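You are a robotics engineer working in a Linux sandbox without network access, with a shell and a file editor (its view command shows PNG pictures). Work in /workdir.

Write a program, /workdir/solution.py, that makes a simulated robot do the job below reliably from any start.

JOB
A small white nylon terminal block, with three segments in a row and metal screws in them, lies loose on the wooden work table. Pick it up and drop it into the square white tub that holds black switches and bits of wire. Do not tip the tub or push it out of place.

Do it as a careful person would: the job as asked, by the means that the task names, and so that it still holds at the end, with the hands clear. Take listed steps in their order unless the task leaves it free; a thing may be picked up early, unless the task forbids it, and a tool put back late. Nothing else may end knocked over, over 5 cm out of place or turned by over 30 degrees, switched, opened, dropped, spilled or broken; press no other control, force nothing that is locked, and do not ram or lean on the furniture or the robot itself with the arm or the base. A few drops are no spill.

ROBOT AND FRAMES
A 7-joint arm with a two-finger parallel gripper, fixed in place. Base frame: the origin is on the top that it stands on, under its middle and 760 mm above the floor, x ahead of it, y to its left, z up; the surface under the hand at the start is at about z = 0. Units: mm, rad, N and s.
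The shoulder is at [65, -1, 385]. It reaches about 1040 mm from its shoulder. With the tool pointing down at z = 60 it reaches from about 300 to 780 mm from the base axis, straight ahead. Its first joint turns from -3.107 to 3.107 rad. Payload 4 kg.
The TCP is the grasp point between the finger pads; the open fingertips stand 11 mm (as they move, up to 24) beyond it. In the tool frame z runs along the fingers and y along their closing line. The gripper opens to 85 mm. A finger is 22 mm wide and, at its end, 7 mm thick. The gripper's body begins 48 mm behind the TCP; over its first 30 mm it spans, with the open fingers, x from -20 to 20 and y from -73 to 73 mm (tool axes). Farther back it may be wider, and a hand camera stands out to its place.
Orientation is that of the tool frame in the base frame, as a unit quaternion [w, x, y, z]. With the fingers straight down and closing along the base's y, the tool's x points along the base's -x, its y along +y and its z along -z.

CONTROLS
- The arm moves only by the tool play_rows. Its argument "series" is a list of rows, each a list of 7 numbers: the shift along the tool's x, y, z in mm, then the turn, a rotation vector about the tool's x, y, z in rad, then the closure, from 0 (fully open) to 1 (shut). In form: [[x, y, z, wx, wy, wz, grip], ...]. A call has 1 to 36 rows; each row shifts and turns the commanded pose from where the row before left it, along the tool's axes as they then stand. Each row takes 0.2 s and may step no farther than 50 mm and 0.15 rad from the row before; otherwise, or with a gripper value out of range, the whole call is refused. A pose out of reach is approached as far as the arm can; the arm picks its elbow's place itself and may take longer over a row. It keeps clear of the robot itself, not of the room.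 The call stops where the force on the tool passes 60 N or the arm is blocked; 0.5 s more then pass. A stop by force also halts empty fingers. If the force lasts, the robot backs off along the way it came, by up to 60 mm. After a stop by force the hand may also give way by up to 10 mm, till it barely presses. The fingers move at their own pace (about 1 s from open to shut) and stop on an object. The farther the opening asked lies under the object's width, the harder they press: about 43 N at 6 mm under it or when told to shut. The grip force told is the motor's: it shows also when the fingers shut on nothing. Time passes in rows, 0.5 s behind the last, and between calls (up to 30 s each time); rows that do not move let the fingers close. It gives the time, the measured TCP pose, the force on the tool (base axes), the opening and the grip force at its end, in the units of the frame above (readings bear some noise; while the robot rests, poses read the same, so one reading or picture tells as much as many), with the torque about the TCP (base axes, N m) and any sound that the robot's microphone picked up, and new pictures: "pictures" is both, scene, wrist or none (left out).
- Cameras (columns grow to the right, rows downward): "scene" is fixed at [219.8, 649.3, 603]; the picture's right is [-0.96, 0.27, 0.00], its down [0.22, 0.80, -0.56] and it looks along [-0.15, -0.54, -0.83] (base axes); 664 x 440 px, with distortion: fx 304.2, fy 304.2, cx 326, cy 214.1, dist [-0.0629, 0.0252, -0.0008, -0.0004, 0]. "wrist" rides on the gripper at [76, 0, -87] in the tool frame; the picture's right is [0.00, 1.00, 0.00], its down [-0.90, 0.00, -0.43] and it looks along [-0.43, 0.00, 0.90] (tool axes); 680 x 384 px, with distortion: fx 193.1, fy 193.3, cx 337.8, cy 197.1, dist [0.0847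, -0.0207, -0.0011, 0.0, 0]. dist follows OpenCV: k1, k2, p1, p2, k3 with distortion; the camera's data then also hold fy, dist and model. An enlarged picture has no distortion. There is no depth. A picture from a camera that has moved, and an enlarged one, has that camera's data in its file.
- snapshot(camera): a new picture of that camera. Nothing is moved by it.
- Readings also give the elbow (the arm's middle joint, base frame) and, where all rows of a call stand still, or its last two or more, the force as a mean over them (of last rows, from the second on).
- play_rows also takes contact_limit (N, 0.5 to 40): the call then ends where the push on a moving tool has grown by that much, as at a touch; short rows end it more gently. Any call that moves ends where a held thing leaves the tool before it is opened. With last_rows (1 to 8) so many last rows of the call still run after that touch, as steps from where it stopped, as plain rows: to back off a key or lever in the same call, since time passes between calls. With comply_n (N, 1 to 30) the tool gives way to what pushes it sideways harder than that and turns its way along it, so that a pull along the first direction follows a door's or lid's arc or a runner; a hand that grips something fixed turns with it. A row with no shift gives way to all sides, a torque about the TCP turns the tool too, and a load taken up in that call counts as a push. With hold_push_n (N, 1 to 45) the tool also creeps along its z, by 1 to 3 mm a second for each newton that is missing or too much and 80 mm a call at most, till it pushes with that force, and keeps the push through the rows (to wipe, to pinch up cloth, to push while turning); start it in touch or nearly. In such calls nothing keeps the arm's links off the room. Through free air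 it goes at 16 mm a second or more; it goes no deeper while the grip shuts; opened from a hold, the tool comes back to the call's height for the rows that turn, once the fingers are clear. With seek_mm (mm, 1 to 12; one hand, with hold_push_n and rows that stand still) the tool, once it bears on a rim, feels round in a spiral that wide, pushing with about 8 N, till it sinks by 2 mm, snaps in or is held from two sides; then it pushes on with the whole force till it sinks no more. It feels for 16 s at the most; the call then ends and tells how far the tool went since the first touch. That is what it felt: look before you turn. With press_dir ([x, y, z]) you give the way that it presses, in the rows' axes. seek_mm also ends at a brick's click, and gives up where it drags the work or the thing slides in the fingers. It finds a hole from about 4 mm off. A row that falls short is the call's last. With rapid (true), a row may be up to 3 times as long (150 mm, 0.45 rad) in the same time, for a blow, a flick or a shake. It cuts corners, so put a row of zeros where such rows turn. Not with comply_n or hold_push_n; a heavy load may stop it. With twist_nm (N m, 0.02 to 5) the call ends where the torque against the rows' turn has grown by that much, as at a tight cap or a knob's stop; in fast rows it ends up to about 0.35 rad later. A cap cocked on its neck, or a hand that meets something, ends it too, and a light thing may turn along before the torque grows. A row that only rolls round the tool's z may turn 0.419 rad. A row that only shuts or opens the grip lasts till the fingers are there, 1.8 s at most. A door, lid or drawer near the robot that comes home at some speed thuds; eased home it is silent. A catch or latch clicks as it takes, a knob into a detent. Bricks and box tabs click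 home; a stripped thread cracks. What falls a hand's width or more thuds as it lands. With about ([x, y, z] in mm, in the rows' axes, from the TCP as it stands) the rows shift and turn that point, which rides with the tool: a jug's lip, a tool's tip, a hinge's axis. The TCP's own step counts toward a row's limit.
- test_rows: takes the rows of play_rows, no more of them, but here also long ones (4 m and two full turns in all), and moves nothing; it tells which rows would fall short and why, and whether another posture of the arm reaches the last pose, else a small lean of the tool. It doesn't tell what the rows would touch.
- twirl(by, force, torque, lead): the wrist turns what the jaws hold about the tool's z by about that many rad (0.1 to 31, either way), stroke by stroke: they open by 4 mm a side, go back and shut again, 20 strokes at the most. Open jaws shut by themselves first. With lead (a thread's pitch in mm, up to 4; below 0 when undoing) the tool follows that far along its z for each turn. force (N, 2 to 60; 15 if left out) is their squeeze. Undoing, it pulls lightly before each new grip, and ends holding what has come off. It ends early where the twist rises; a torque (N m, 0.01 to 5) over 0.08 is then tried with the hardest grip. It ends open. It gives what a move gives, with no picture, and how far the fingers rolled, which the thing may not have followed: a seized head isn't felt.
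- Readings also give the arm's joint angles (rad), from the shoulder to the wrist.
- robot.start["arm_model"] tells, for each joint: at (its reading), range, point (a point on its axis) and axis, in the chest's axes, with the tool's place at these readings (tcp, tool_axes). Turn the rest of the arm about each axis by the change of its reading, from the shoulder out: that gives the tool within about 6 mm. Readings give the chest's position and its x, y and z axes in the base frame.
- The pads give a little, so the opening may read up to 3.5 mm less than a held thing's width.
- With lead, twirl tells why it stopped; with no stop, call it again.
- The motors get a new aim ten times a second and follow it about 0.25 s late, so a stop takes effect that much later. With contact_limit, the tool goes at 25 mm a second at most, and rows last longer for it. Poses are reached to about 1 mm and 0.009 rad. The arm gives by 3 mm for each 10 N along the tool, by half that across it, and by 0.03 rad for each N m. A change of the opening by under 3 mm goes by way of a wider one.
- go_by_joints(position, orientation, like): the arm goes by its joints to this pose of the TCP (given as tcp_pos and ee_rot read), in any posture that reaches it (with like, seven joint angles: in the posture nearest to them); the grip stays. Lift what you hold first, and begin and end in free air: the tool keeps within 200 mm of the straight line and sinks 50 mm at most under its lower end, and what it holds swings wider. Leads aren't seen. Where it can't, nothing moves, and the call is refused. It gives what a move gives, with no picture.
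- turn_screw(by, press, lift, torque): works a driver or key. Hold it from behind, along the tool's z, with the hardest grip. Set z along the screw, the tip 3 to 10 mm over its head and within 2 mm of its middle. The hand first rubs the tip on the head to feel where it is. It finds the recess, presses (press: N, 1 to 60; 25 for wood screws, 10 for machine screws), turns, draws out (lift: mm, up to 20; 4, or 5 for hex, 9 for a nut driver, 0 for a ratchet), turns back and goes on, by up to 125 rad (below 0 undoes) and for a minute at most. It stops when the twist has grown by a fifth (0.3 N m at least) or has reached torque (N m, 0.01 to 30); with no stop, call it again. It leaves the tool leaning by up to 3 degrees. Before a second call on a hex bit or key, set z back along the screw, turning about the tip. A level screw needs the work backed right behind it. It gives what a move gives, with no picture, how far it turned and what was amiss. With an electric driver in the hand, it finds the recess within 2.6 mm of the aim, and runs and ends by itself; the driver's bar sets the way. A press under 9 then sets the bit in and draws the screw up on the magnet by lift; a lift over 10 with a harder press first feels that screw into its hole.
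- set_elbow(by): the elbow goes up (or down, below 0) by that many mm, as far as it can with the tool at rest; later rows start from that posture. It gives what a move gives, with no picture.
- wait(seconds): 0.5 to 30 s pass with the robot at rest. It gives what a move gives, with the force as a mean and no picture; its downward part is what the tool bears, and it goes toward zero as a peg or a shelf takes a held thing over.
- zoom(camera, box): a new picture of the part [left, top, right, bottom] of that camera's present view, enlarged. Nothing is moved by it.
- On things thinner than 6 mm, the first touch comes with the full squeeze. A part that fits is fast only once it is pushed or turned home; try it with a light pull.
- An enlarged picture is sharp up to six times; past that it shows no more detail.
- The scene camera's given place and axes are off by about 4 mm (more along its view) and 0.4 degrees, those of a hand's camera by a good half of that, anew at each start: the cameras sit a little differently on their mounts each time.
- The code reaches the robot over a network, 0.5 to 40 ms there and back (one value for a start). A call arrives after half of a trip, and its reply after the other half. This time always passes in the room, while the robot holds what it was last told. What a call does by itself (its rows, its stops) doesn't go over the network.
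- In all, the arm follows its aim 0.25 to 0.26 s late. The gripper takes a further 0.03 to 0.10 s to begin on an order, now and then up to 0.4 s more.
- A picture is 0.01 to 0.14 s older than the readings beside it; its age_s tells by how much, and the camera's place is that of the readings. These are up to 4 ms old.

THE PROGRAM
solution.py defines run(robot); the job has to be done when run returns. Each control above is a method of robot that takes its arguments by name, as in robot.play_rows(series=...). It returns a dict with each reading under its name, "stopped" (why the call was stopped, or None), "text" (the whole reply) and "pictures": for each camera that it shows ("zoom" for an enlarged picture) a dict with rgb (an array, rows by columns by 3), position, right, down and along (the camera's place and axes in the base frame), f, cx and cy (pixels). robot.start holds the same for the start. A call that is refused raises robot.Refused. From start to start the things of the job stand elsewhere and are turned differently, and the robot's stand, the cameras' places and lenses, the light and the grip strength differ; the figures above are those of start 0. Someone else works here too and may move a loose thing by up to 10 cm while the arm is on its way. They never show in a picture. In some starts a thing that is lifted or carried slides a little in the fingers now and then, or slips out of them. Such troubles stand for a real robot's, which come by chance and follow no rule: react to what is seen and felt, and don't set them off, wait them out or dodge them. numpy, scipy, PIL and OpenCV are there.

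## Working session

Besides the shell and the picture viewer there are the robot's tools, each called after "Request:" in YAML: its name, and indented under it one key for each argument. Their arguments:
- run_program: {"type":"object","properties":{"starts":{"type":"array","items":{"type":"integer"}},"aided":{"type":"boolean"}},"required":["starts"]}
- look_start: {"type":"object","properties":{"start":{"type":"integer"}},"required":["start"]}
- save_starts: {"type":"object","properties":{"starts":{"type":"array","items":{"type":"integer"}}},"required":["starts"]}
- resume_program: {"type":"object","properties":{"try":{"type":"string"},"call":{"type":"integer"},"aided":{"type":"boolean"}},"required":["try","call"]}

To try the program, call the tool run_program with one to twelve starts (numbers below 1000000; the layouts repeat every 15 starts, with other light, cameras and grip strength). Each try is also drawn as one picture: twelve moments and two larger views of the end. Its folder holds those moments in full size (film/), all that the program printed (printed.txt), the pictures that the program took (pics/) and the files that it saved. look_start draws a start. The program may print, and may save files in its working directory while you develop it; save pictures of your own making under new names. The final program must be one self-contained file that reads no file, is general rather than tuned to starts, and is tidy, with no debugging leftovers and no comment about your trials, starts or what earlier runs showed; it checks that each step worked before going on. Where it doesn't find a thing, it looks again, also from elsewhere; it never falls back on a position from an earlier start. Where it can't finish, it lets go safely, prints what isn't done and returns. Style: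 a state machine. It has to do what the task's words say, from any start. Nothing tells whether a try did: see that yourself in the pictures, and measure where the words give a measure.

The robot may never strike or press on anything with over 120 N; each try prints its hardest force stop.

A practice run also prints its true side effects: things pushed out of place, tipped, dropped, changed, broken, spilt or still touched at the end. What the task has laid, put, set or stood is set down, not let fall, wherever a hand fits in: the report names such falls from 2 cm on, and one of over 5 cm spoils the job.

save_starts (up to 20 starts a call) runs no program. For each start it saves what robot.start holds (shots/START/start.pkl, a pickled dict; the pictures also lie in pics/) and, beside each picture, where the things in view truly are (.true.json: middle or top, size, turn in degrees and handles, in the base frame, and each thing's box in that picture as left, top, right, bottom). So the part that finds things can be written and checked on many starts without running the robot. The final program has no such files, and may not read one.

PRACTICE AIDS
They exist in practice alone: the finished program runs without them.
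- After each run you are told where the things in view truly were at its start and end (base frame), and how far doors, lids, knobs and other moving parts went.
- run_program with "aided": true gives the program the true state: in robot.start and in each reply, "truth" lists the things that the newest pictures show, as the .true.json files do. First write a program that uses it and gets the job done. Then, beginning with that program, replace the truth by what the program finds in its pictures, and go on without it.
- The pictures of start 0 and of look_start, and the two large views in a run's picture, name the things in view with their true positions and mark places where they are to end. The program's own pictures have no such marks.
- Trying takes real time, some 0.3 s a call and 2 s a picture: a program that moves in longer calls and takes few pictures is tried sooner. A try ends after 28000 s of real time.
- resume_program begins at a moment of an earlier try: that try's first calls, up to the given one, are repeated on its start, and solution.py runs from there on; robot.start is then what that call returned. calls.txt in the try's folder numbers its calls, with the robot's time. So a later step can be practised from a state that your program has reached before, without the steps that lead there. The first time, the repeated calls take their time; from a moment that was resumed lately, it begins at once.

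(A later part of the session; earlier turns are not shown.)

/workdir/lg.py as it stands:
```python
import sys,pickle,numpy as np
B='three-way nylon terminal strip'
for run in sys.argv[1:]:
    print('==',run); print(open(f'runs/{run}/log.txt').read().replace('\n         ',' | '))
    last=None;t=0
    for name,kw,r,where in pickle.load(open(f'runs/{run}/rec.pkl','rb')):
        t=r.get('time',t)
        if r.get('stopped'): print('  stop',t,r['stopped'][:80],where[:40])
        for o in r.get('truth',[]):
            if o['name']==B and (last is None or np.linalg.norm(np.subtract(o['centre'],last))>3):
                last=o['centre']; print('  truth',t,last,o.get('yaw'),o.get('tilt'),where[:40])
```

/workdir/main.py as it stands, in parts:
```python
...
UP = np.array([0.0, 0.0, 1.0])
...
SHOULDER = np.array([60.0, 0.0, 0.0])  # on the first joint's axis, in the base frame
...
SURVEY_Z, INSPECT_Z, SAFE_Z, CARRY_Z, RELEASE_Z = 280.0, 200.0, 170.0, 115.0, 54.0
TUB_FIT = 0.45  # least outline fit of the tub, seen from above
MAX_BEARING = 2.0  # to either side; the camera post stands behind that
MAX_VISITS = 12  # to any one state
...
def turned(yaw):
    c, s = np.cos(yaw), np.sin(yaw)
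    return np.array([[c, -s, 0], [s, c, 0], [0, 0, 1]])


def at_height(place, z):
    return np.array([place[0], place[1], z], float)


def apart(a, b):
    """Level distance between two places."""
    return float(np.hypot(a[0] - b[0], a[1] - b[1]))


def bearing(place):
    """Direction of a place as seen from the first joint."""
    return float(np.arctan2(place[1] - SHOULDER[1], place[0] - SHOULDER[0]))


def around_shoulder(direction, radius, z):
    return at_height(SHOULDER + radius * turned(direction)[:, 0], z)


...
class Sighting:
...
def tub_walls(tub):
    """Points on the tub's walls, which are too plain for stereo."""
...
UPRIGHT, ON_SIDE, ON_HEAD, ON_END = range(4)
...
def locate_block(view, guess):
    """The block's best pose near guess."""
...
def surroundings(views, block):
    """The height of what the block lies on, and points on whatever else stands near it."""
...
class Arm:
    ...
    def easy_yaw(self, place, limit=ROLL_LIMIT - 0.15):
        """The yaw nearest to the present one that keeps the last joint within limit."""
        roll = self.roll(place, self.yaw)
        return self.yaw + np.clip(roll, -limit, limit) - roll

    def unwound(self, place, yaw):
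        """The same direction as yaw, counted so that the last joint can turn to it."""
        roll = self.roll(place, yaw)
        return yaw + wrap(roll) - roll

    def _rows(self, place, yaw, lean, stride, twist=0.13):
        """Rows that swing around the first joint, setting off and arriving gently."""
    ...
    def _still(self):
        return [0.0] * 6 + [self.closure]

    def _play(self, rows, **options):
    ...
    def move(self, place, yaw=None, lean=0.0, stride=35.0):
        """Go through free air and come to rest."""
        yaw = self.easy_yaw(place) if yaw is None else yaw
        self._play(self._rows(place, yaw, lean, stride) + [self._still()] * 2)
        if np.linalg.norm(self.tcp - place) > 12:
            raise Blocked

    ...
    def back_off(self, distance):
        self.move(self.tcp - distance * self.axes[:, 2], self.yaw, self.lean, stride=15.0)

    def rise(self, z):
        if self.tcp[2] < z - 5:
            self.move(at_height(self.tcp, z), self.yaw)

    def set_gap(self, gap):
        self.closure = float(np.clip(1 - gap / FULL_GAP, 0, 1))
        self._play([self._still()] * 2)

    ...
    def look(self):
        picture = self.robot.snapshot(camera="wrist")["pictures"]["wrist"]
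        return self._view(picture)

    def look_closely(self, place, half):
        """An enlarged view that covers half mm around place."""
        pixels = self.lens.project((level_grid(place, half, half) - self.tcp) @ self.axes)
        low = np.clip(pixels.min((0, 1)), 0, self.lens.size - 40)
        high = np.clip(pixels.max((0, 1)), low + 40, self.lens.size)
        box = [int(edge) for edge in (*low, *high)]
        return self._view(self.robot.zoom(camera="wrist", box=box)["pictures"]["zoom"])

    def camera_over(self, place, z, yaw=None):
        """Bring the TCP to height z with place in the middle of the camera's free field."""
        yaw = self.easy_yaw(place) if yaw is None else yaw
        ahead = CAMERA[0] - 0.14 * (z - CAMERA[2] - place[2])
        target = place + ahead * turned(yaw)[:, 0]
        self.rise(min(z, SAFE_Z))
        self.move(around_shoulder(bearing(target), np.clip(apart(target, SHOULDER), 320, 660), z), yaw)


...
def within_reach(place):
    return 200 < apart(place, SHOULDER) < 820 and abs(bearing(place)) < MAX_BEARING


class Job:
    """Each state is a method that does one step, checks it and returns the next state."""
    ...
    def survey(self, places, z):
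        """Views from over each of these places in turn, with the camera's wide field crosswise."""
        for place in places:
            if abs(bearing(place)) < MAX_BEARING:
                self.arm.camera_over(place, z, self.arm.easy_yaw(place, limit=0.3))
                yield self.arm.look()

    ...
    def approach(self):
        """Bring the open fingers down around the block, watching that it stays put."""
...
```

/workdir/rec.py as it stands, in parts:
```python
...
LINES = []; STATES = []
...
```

View /workdir/pics/a.png

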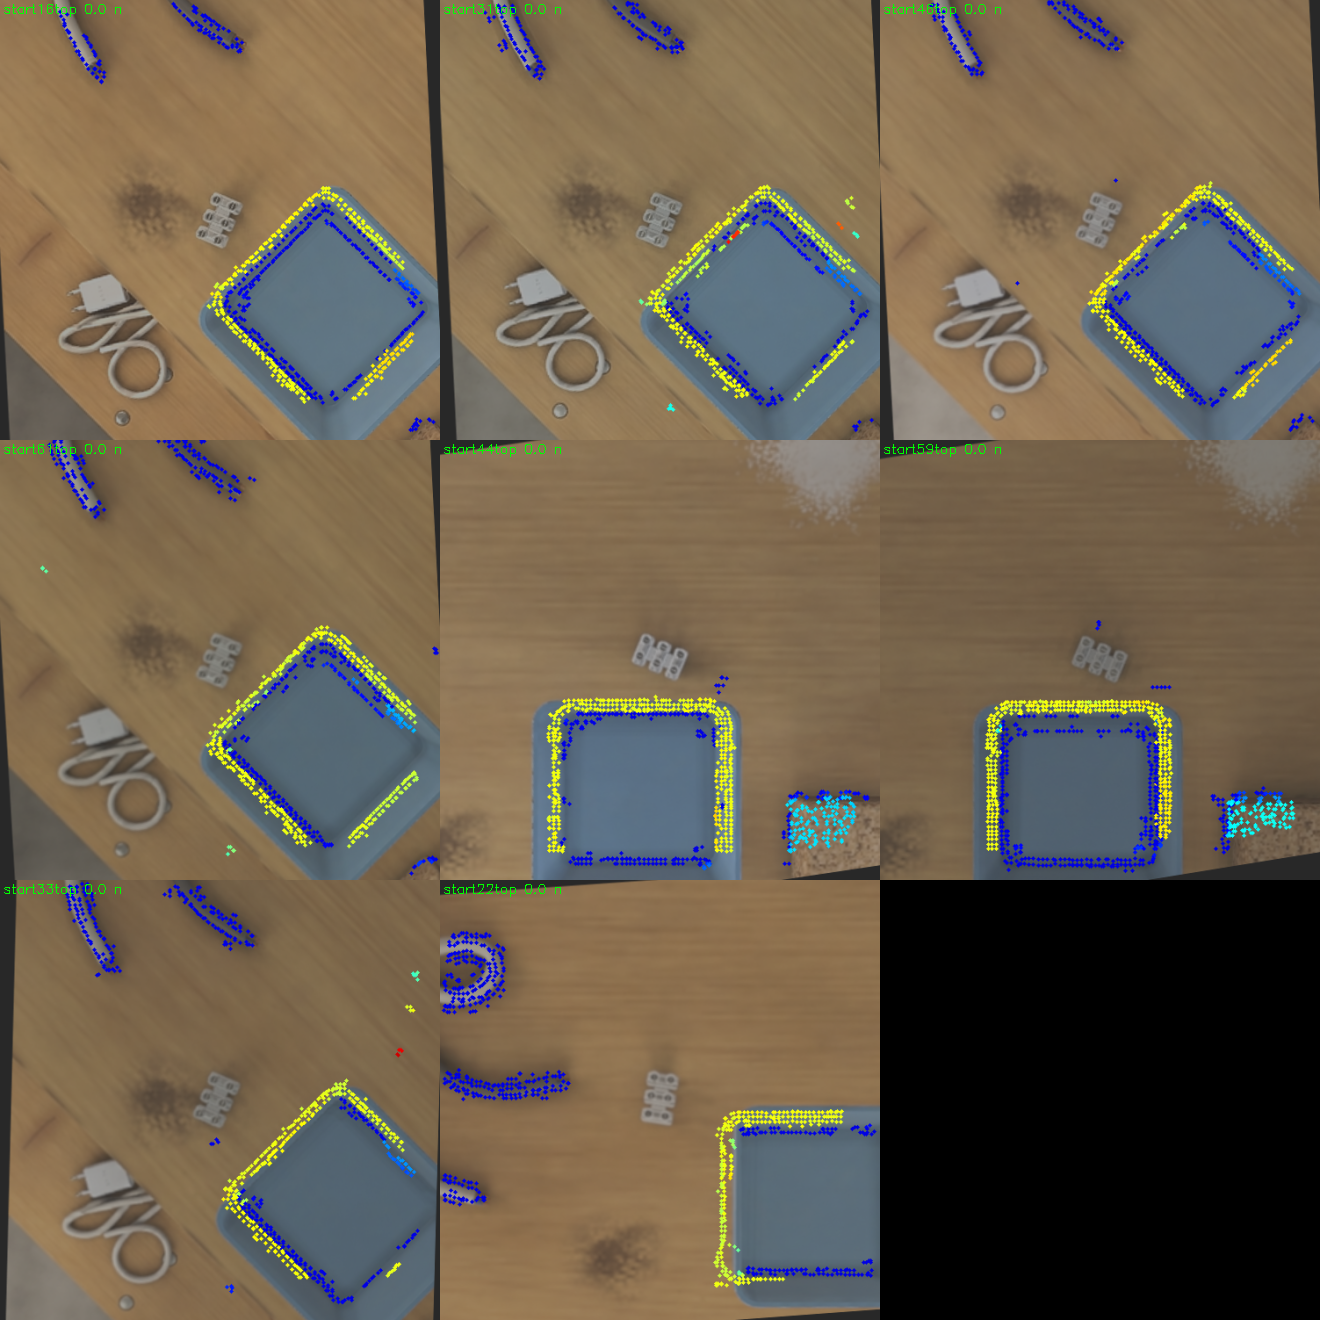

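```bash
cd /workdir; python3 - <<'E'
s=open('main.py').read()
def rep(a,b):
    global s
    assert s.count(a)==1,(s.count(a),a)
    s=s.replace(a,b)
rep("MAX_BEARING = 2.0  # to either side; the camera post stands behind that","MAX_BEARING = 1.6  # of a viewpoint, to either side; the robot's post stands farther round")
rep('''        self.move(around_shoulder(bearing(target), np.clip(apart(target, SHOULDER), 320, 660), z), yaw)
''','''        direction = np.clip(bearing(target), -MAX_BEARING, MAX_BEARING)
        self.move(around_shoulder(direction, np.clip(apart(target, SHOULDER), 320, 660), z), yaw)
''')
rep("abs(bearing(place)) < MAX_BEARING\n\n","abs(bearing(place)) < MAX_BEARING + 0.3\n\n")
rep('''            if abs(bearing(place)) < MAX_BEARING:
''','''            if abs(bearing(place)) < MAX_BEARING + 0.5:
''')
open('main.py','w').write(s)
E
cat > drop.py <<'E'

_carry = Job.carry; _drops = []
def _drop_carry(self):
    if len(_drops) < NDROPS:
        rng = np.random.default_rng(int(abs(self.arm.robot.start['tcp_pos'][0]) * 10) + len(_drops) + SEED)
        _drops.append(1); arm = self.arm
        f = rng.uniform(*FRACTION)
        d = apart(arm.tcp, self.tub.place)
        if d > 90:
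            stop = arm.tcp + (at_height(self.tub.place, CARRY_Z) - arm.tcp) * f * (d - 50) / d
            rows = arm._rows(stop, arm.easy_yaw(stop), 0.0, 25.0)
            for r in rows[-3:]: r[6] = 0.6
            LINES.append(f'dev drop f={f:.2f} at {np.round(stop)}')
            arm.robot.play_rows(series=rows + [[0] * 6 + [0.6]])
            arm._play([arm._still()] * 3)
    return _carry(self)
Job.carry = _drop_carry
E
(cat main.py rec.py; echo 'NDROPS=2; SEED=0; FRACTION=(0.3,0.95)'; cat drop.py) > solution.py
```

```text
(no output)
```

Request:
run_program:
  starts: [61,32,34,35,37,39]
  aided: true

```text
start 61: the program ran to its end; ended at 262 s after 157 calls; force stops 0; side effects: none; picture: runs/009_start61/film.png
truly, at the start (base frame, mm): three-way nylon terminal strip middle [321.0, 581.0, 8.0], turned -67.0 degrees; white parts tub middle [209.0, 357.0, 34.0], turned -128.0 degrees; dimmer slider middle [-35.0, 248.0, 34.0], slid to 18.4 (shut 0.0, open 40.0); black three-way adapter middle [97.0, 328.0, 18.0], turned -123.0 degrees; black extension lead middle [68.0, 319.0, 3.0]; foot dimmer middle [-37.0, 222.0, 15.0], turned -176.0 degrees; black flat plug middle [119.0, 352.0, 7.0], turned -145.0 degrees; white three-way adapter middle [123.0, 298.0, 17.0], turned -117.0 degrees; grey cord sleeve middle [108.0, 259.0, 5.0], turned -134.0 degrees; white lamp holder middle [98.0, 211.0, 19.0], turned 39.0 degrees; push switch middle [180.0, 347.0, 10.0], turned -103.0 degrees; insulating disc middle [193.0, 383.0, 13.0], turned -129.0 degrees; medium black terminal block middle [126.0, 256.0, 7.0], turned -133.0 degrees; ochre wire middle [188.0, 359.0, 11.0]; braided sleeving middle [135.0, 265.0, 6.0]; thin wired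 white flex middle [39.0, 184.0, 3.0]
truly, at the end (base frame, mm): three-way nylon terminal strip middle [219.0, 355.0, 25.0], turned 95.0 degrees; white parts tub middle [209.0, 357.0, 34.0], turned -128.0 degrees; thin black wire middle [220.0, 361.0, 17.0]; insulating disc middle [193.0, 383.0, 13.0], turned -129.0 degrees; thin red-brown wire middle [216.0, 326.0, 12.0]; thin tan wire middle [181.0, 380.0, 15.0]; lever switch middle [203.0, 382.0, 9.0], turned 65.0 degrees; ochre wire middle [188.0, 359.0, 11.0]; plug contact middle [252.0, 356.0, 5.0], turned -126.0 degrees; grey spade connector middle [235.0, 354.0, 4.0], turned -115.0 degrees; plug contact middle [230.0, 373.0, 4.0], turned -39.0 degrees; plug contact middle [236.0, 384.0, 4.0], turned -35.0 degrees; grey spade connector middle [209.0, 399.0, 7.0], turned 59.0 degrees; screw connector middle [241.0, 338.0, 5.0], turned -124.0 degrees; rocker switch middle [205.0, 321.0, 9.0], turned -149.0 degrees; plug contact middle [213.0, 357.0, 4.0], turned -165.0 degrees
truly, parts that move: dimmer slider slides from 0 (shut) to 40 (open) mm: 18.4 at the start, 18.4 to 18.4 on the way, 18.4 at the end
Done: the block lies in the tub. find_t find_b inspec calibr inspec approa retrea find_b inspec calibr inspec approa pick recove find_b inspec approa pick recove find_b inspec approa pick recove verify find_b inspec approa pick carry releas verify

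start 32: the program ran to its end; ended at 298 s after 225 calls; force stops 0; side effects: none; picture: runs/009_start32/film.png
truly, at the start (base frame, mm): three-way nylon terminal strip middle [373.0, 526.0, 8.0], turned 151.0 degrees; white parts tub middle [174.0, 392.0, 34.0], turned -128.0 degrees; black three-way adapter middle [62.0, 363.0, 18.0], turned -123.0 degrees; black flat plug middle [84.0, 387.0, 7.0], turned -145.0 degrees; black extension lead middle [33.0, 354.0, 3.0]; white three-way adapter middle [88.0, 333.0, 17.0], turned -117.0 degrees; dimmer slider middle [-70.0, 283.0, 34.0], slid to 18.4 (shut 0.0, open 40.0); thin black wire middle [185.0, 396.0, 17.0]; clear lamp flex middle [122.0, 311.0, 15.0]; grey cord sleeve middle [73.0, 294.0, 5.0], turned -134.0 degrees; rocker switch middle [170.0, 356.0, 9.0], turned -149.0 degrees; braided sleeving middle [100.0, 301.0, 6.0]; small black terminal block middle [151.0, 339.0, 3.0], turned 128.0 degrees; translucent connector housing middle [137.0, 323.0, 5.0], turned -94.0 degrees; foot dimmer middle [-72.0, 258.0, 15.0], turned -176.0 degrees; white lamp holder middle [63.0, 246.0, 19.0], turned 39.0 degrees
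truly, at the end (base frame, mm): three-way nylon terminal strip middle [221.0, 445.0, 12.0], turned -166.0 degrees; white parts tub middle [174.0, 392.0, 34.0], turned -128.0 degrees; lever switch middle [168.0, 417.0, 9.0], turned 65.0 degrees; thin black wire middle [185.0, 396.0, 17.0]; black flat plug middle [84.0, 387.0, 7.0], turned -145.0 degrees; black three-way adapter middle [62.0, 363.0, 18.0], turned -123.0 degrees; plug contact middle [195.0, 408.0, 4.0], turned -39.0 degrees; white three-way adapter middle [88.0, 333.0, 17.0], turned -117.0 degrees; black extension lead middle [33.0, 354.0, 3.0]; thick white cable middle [277.0, 426.0, 5.0]; clear lamp flex middle [122.0, 311.0, 15.0]; blue sorting tub middle [346.0, 665.0, 25.0], turned -135.0 degrees; thick grey cable middle [310.0, 409.0, 7.0]; braided sleeving middle [100.0, 301.0, 6.0]; cream plug middle [194.0, 300.0, 7.0], turned -106.0 degrees; white flush socket middle [166.0, 270.0, 12.0], turned -107.0 degrees
truly, parts that move: dimmer slider slides from 0 (shut) to 40 (open) mm: 18.4 at the start, 18.4 to 18.4 on the way, 18.4 at the end; contacts drawer slides from 0 (shut) to 125 (open) mm: 0 at the start, 0 to 0 on the way, 0 at the end; tape drawer slides from 0 (shut) to 125 (open) mm: 0 at the start, 0 to 0 on the way, 0 at the end
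Not done: the block is not known to be in the tub, because too many tries failed. find_t find_b inspec calibr inspec approa pick recove find_b inspec approa pick recove verify find_b inspec find_b inspec find_b inspec find_b inspec find_b inspec find_b inspec find_b inspec find_b inspec find_b inspec find_b give_u

start 34: the program ran to its end; ended at 429 s after 365 calls; force stops 0; side effects: none; picture: runs/009_start34/film.png
truly, at the start (base frame, mm): three-way nylon terminal strip middle [361.0, 516.0, 8.0], turned -171.0 degrees; white parts tub middle [174.0, 392.0, 34.0], turned -128.0 degrees; blackened bulb middle [508.0, 221.0, 88.0], turned -135.0 degrees; thick grey cable middle [310.0, 409.0, 7.0]; thick white cable middle [277.0, 426.0, 5.0]; frosted box lid middle [373.0, 274.0, 6.0], turned -140.0 degrees; stripped grey cable end middle [295.0, 518.0, 4.0], turned 119.0 degrees; thin black wire middle [185.0, 396.0, 17.0]; brown batten lamp holder middle [508.0, 221.0, 33.0], turned -135.0 degrees; grey spade connector middle [200.0, 389.0, 4.0], turned -115.0 degrees; plug contact middle [195.0, 408.0, 4.0], turned -39.0 degrees; grey spade connector middle [191.0, 379.0, 4.0], turned 168.0 degrees; thin red-brown wire middle [181.0, 361.0, 12.0]; neon indicator lamp middle [185.0, 360.0, 6.0], turned 92.0 degrees; plug contact middle [178.0, 392.0, 4.0], turned -165.0 degrees; lever switch middle [168.0, 417.0, 9.0], turned 65.0 degrees
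truly, at the end (base frame, mm): three-way nylon terminal strip middle [292.0, 437.0, 13.0], turned -88.0 degrees; white parts tub middle [174.0, 392.0, 34.0], turned -128.0 degrees; blackened bulb middle [508.0, 221.0, 88.0], turned -135.0 degrees; frosted box lid middle [373.0, 274.0, 6.0], turned -140.0 degrees; stripped white cable end middle [373.0, 421.0, 4.0], turned 177.0 degrees; thick grey cable middle [310.0, 409.0, 7.0]; brown batten lamp holder middle [508.0, 221.0, 33.0], turned -135.0 degrees; stripped grey cable end middle [400.0, 438.0, 4.0], turned 177.0 degrees; black charger middle [450.0, 178.0, 8.0], turned 40.0 degrees; thick white cable middle [277.0, 426.0, 5.0]; plug-in night light middle [421.0, 139.0, 12.0], turned 48.0 degrees; cream plug middle [194.0, 300.0, 7.0], turned -106.0 degrees; cream plug cover middle [197.0, 267.0, 9.0], turned -133.0 degrees; thin black wire middle [185.0, 396.0, 17.0]; neon indicator lamp middle [185.0, 360.0, 6.0], turned 92.0 degrees; red insulating tape middle [382.0, 92.0, 10.0], turned -135.0 degrees
truly, parts that move: fuses drawer slides from 0 (shut) to 125 (open) mm: -0 at the start, -0 to -0 on the way, -0 at the end; terminals drawer slides from 0 (shut) to 125 (open) mm: 0 at the start, 0 to 0 on the way, 0 at the end; wire nuts drawer slides from 0 (shut) to 125 (open) mm: 0 at the start, 0 to 0 on the way, 0 at the end; contacts drawer slides from 0 (shut) to 125 (open) mm: 0 at the start, 0 to 0 on the way, 0 at the end; dimmer slider slides from 0 (shut) to 40 (open) mm: 18.4 at the start, 18.4 to 18.4 on the way, 18.4 at the end; tape drawer slides from 0 (shut) to 125 (open) mm: 0 at the start, 0 to 0 on the way, 0 at the end; bolts drawer slides from 0 (shut) to 125 (open) mm: 0 at the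 start, 0 to 0 on the way, 0 at the end; knobs drawer slides from 0 (shut) to 125 (open) mm: 0 at the start, 0 to 0 on the way, 0 at the end
Not done: the block is not known to be in the tub, because too many tries failed. find_t find_b inspec calibr inspec approa pick recove verify find_b inspec find_b inspec find_b inspec find_b inspec find_b inspec find_b inspec find_b inspec find_b inspec find_b inspec find_b inspec find_b give_u

start 35: the program ran to its end; ended at 176 s after 102 calls; force stops 0; side effects: none; picture: runs/009_start35/film.png
truly, at the start (base frame, mm): three-way nylon terminal strip middle [257.0, 562.0, 8.0], turned -27.0 degrees; white parts tub middle [174.0, 392.0, 34.0], turned -128.0 degrees; thick grey cable middle [310.0, 409.0, 7.0]; thick white cable middle [277.0, 426.0, 5.0]; frosted box lid middle [373.0, 274.0, 6.0], turned -140.0 degrees; blackened bulb middle [508.0, 221.0, 88.0], turned -135.0 degrees; thin black wire middle [185.0, 396.0, 17.0]; cream plug middle [194.0, 300.0, 7.0], turned -106.0 degrees; thin red-brown wire middle [181.0, 361.0, 12.0]; screw connector middle [205.0, 373.0, 5.0], turned -124.0 degrees; neon indicator lamp middle [185.0, 360.0, 6.0], turned 92.0 degrees; grey spade connector middle [200.0, 389.0, 4.0], turned -115.0 degrees; cream plug cover middle [197.0, 267.0, 9.0], turned -133.0 degrees; rocker switch middle [170.0, 356.0, 9.0], turned -149.0 degrees; plug contact middle [195.0, 408.0, 4.0], turned -39.0 degrees; white flush socket middle [166.0, 270.0, 12.0], turned -107.0 degrees
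truly, at the end (base frame, mm): three-way nylon terminal strip middle [177.0, 389.0, 27.0], turned 93.0 degrees; white parts tub middle [174.0, 392.0, 34.0], turned -128.0 degrees; thin black wire middle [185.0, 396.0, 17.0]; thin tan wire middle [146.0, 415.0, 15.0]; white three-way adapter middle [88.0, 333.0, 17.0], turned -117.0 degrees; insulating disc middle [157.0, 419.0, 13.0], turned -129.0 degrees; ochre wire middle [152.0, 395.0, 11.0]; push switch middle [145.0, 382.0, 10.0], turned -103.0 degrees; black three-way adapter middle [62.0, 363.0, 18.0], turned -123.0 degrees; thin red-brown wire middle [181.0, 361.0, 12.0]; grey spade connector middle [138.0, 398.0, 9.0], turned -177.0 degrees; yellow wire middle [149.0, 394.0, 7.0]; rocker switch middle [170.0, 356.0, 9.0], turned -149.0 degrees; lever switch middle [168.0, 417.0, 9.0], turned 65.0 degrees; clear lamp flex middle [122.0, 311.0, 15.0]; grey spade connector middle [125.0, 380.0, 4.0], turned -38.0 degrees
Done: the block lies in the tub. find_t find_b inspec calibr inspec approa pick recove verify find_b inspec approa pick recove verify find_b inspec approa pick carry releas verify

start 37: the program ran to its end; ended at 172 s after 100 calls; force stops 0; side effects: none; picture: runs/009_start37/film.png
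truly, at the start (base frame, mm): three-way nylon terminal strip middle [630.0, 168.0, 8.0], turned 99.0 degrees; white parts tub middle [400.0, 154.0, 34.0], turned -173.0 degrees; thin black wire middle [411.0, 149.0, 17.0]; insulating disc middle [407.0, 185.0, 13.0], turned -174.0 degrees; thin tan wire middle [397.0, 190.0, 15.0]; lever switch middle [414.0, 176.0, 9.0], turned 20.0 degrees; ochre wire middle [387.0, 171.0, 11.0]; yellow wire middle [400.0, 192.0, 5.0]; push switch middle [373.0, 168.0, 10.0], turned -148.0 degrees; yellow wire middle [384.0, 173.0, 7.0]; rocker switch middle [372.0, 131.0, 9.0], turned 166.0 degrees; screw connector middle [409.0, 118.0, 5.0], turned -169.0 degrees; thick white cable middle [497.0, 105.0, 5.0]; neon indicator lamp middle [385.0, 124.0, 6.0], turned 47.0 degrees; grey spade connector middle [357.0, 181.0, 4.0], turned -83.0 degrees; white three-way adapter middle [298.0, 173.0, 17.0], turned -162.0 degrees
truly, at the end (base frame, mm): three-way nylon terminal strip middle [402.0, 148.0, 25.0], turned 139.0 degrees; white parts tub middle [400.0, 154.0, 34.0], turned -173.0 degrees; thin black wire middle [411.0, 149.0, 17.0]; thin tan wire middle [397.0, 190.0, 15.0]; white three-way adapter middle [298.0, 173.0, 17.0], turned -162.0 degrees; ochre wire middle [387.0, 171.0, 11.0]; insulating disc middle [407.0, 185.0, 13.0], turned -174.0 degrees; push switch middle [373.0, 168.0, 10.0], turned -148.0 degrees; thin red-brown wire middle [383.0, 127.0, 12.0]; black three-way adapter middle [301.0, 213.0, 18.0], turned -168.0 degrees; grey spade connector middle [379.0, 183.0, 9.0], turned 116.0 degrees; rocker switch middle [372.0, 131.0, 9.0], turned 166.0 degrees; yellow wire middle [384.0, 173.0, 7.0];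 clear lamp flex middle [306.0, 133.0, 15.0]; lever switch middle [414.0, 176.0, 9.0], turned 20.0 degrees; grey spade connector middle [357.0, 181.0, 4.0], turned -83.0 degrees
Done: the block lies in the tub. find_t find_b inspec calibr inspec approa pick recove find_b inspec approa pick recove verify find_b inspec approa pick carry releas verify

start 39: the program ran to its end; ended at 167 s after 100 calls; force stops 0; side effects: none; picture: runs/009_start39/film.png
truly, at the start (base frame, mm): three-way nylon terminal strip middle [358.0, 528.0, 8.0], turned 16.0 degrees; white parts tub middle [174.0, 392.0, 34.0], turned -128.0 degrees; thick white cable middle [277.0, 426.0, 5.0]; thin black wire middle [185.0, 396.0, 17.0]; thick grey cable middle [310.0, 409.0, 7.0]; plug contact middle [200.0, 419.0, 4.0], turned -35.0 degrees; grey spade connector middle [174.0, 434.0, 7.0], turned 59.0 degrees; lever switch middle [168.0, 417.0, 9.0], turned 65.0 degrees; insulating disc middle [157.0, 419.0, 13.0], turned -129.0 degrees; plug contact middle [195.0, 408.0, 4.0], turned -39.0 degrees; grey spade connector middle [164.0, 440.0, 4.0], turned -129.0 degrees; grey spade connector middle [200.0, 389.0, 4.0], turned -115.0 degrees; thin tan wire middle [146.0, 415.0, 15.0]; plug contact middle [178.0, 392.0, 4.0], turned -165.0 degrees; ochre wire middle [152.0, 395.0, 11.0]; screw connector middle [205.0, 373.0, 5.0], turned -124.0 degrees
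truly, at the end (base frame, mm): three-way nylon terminal strip middle [191.0, 386.0, 21.0], turned 52.0 degrees; white parts tub middle [174.0, 392.0, 34.0], turned -128.0 degrees; thin black wire middle [182.0, 395.0, 17.0]; thin red-brown wire middle [181.0, 361.0, 12.0]; rocker switch middle [170.0, 356.0, 9.0], turned -149.0 degrees; insulating disc middle [156.0, 419.0, 14.0], turned -130.0 degrees; push switch middle [145.0, 382.0, 10.0], turned -103.0 degrees; thin tan wire middle [145.0, 416.0, 14.0]; neon indicator lamp middle [184.0, 360.0, 6.0], turned 92.0 degrees; screw connector middle [205.0, 373.0, 5.0], turned -124.0 degrees; ochre wire middle [150.0, 393.0, 8.0]; white three-way adapter middle [88.0, 333.0, 17.0], turned -117.0 degrees; clear lamp flex middle [122.0, 311.0, 15.0]; lever switch middle [165.0, 419.0, 9.0], turned 63.0 degrees; yellow wire middle [149.0, 394.0, 6.0]; plug contact middle [178.0, 392.0, 4.0], turned -165.0 degrees
Done: the block lies in the tub. find_t find_b inspec calibr inspec approa pick recove find_b inspec approa pick recove verify find_b inspec approa pick carry releas verify
```

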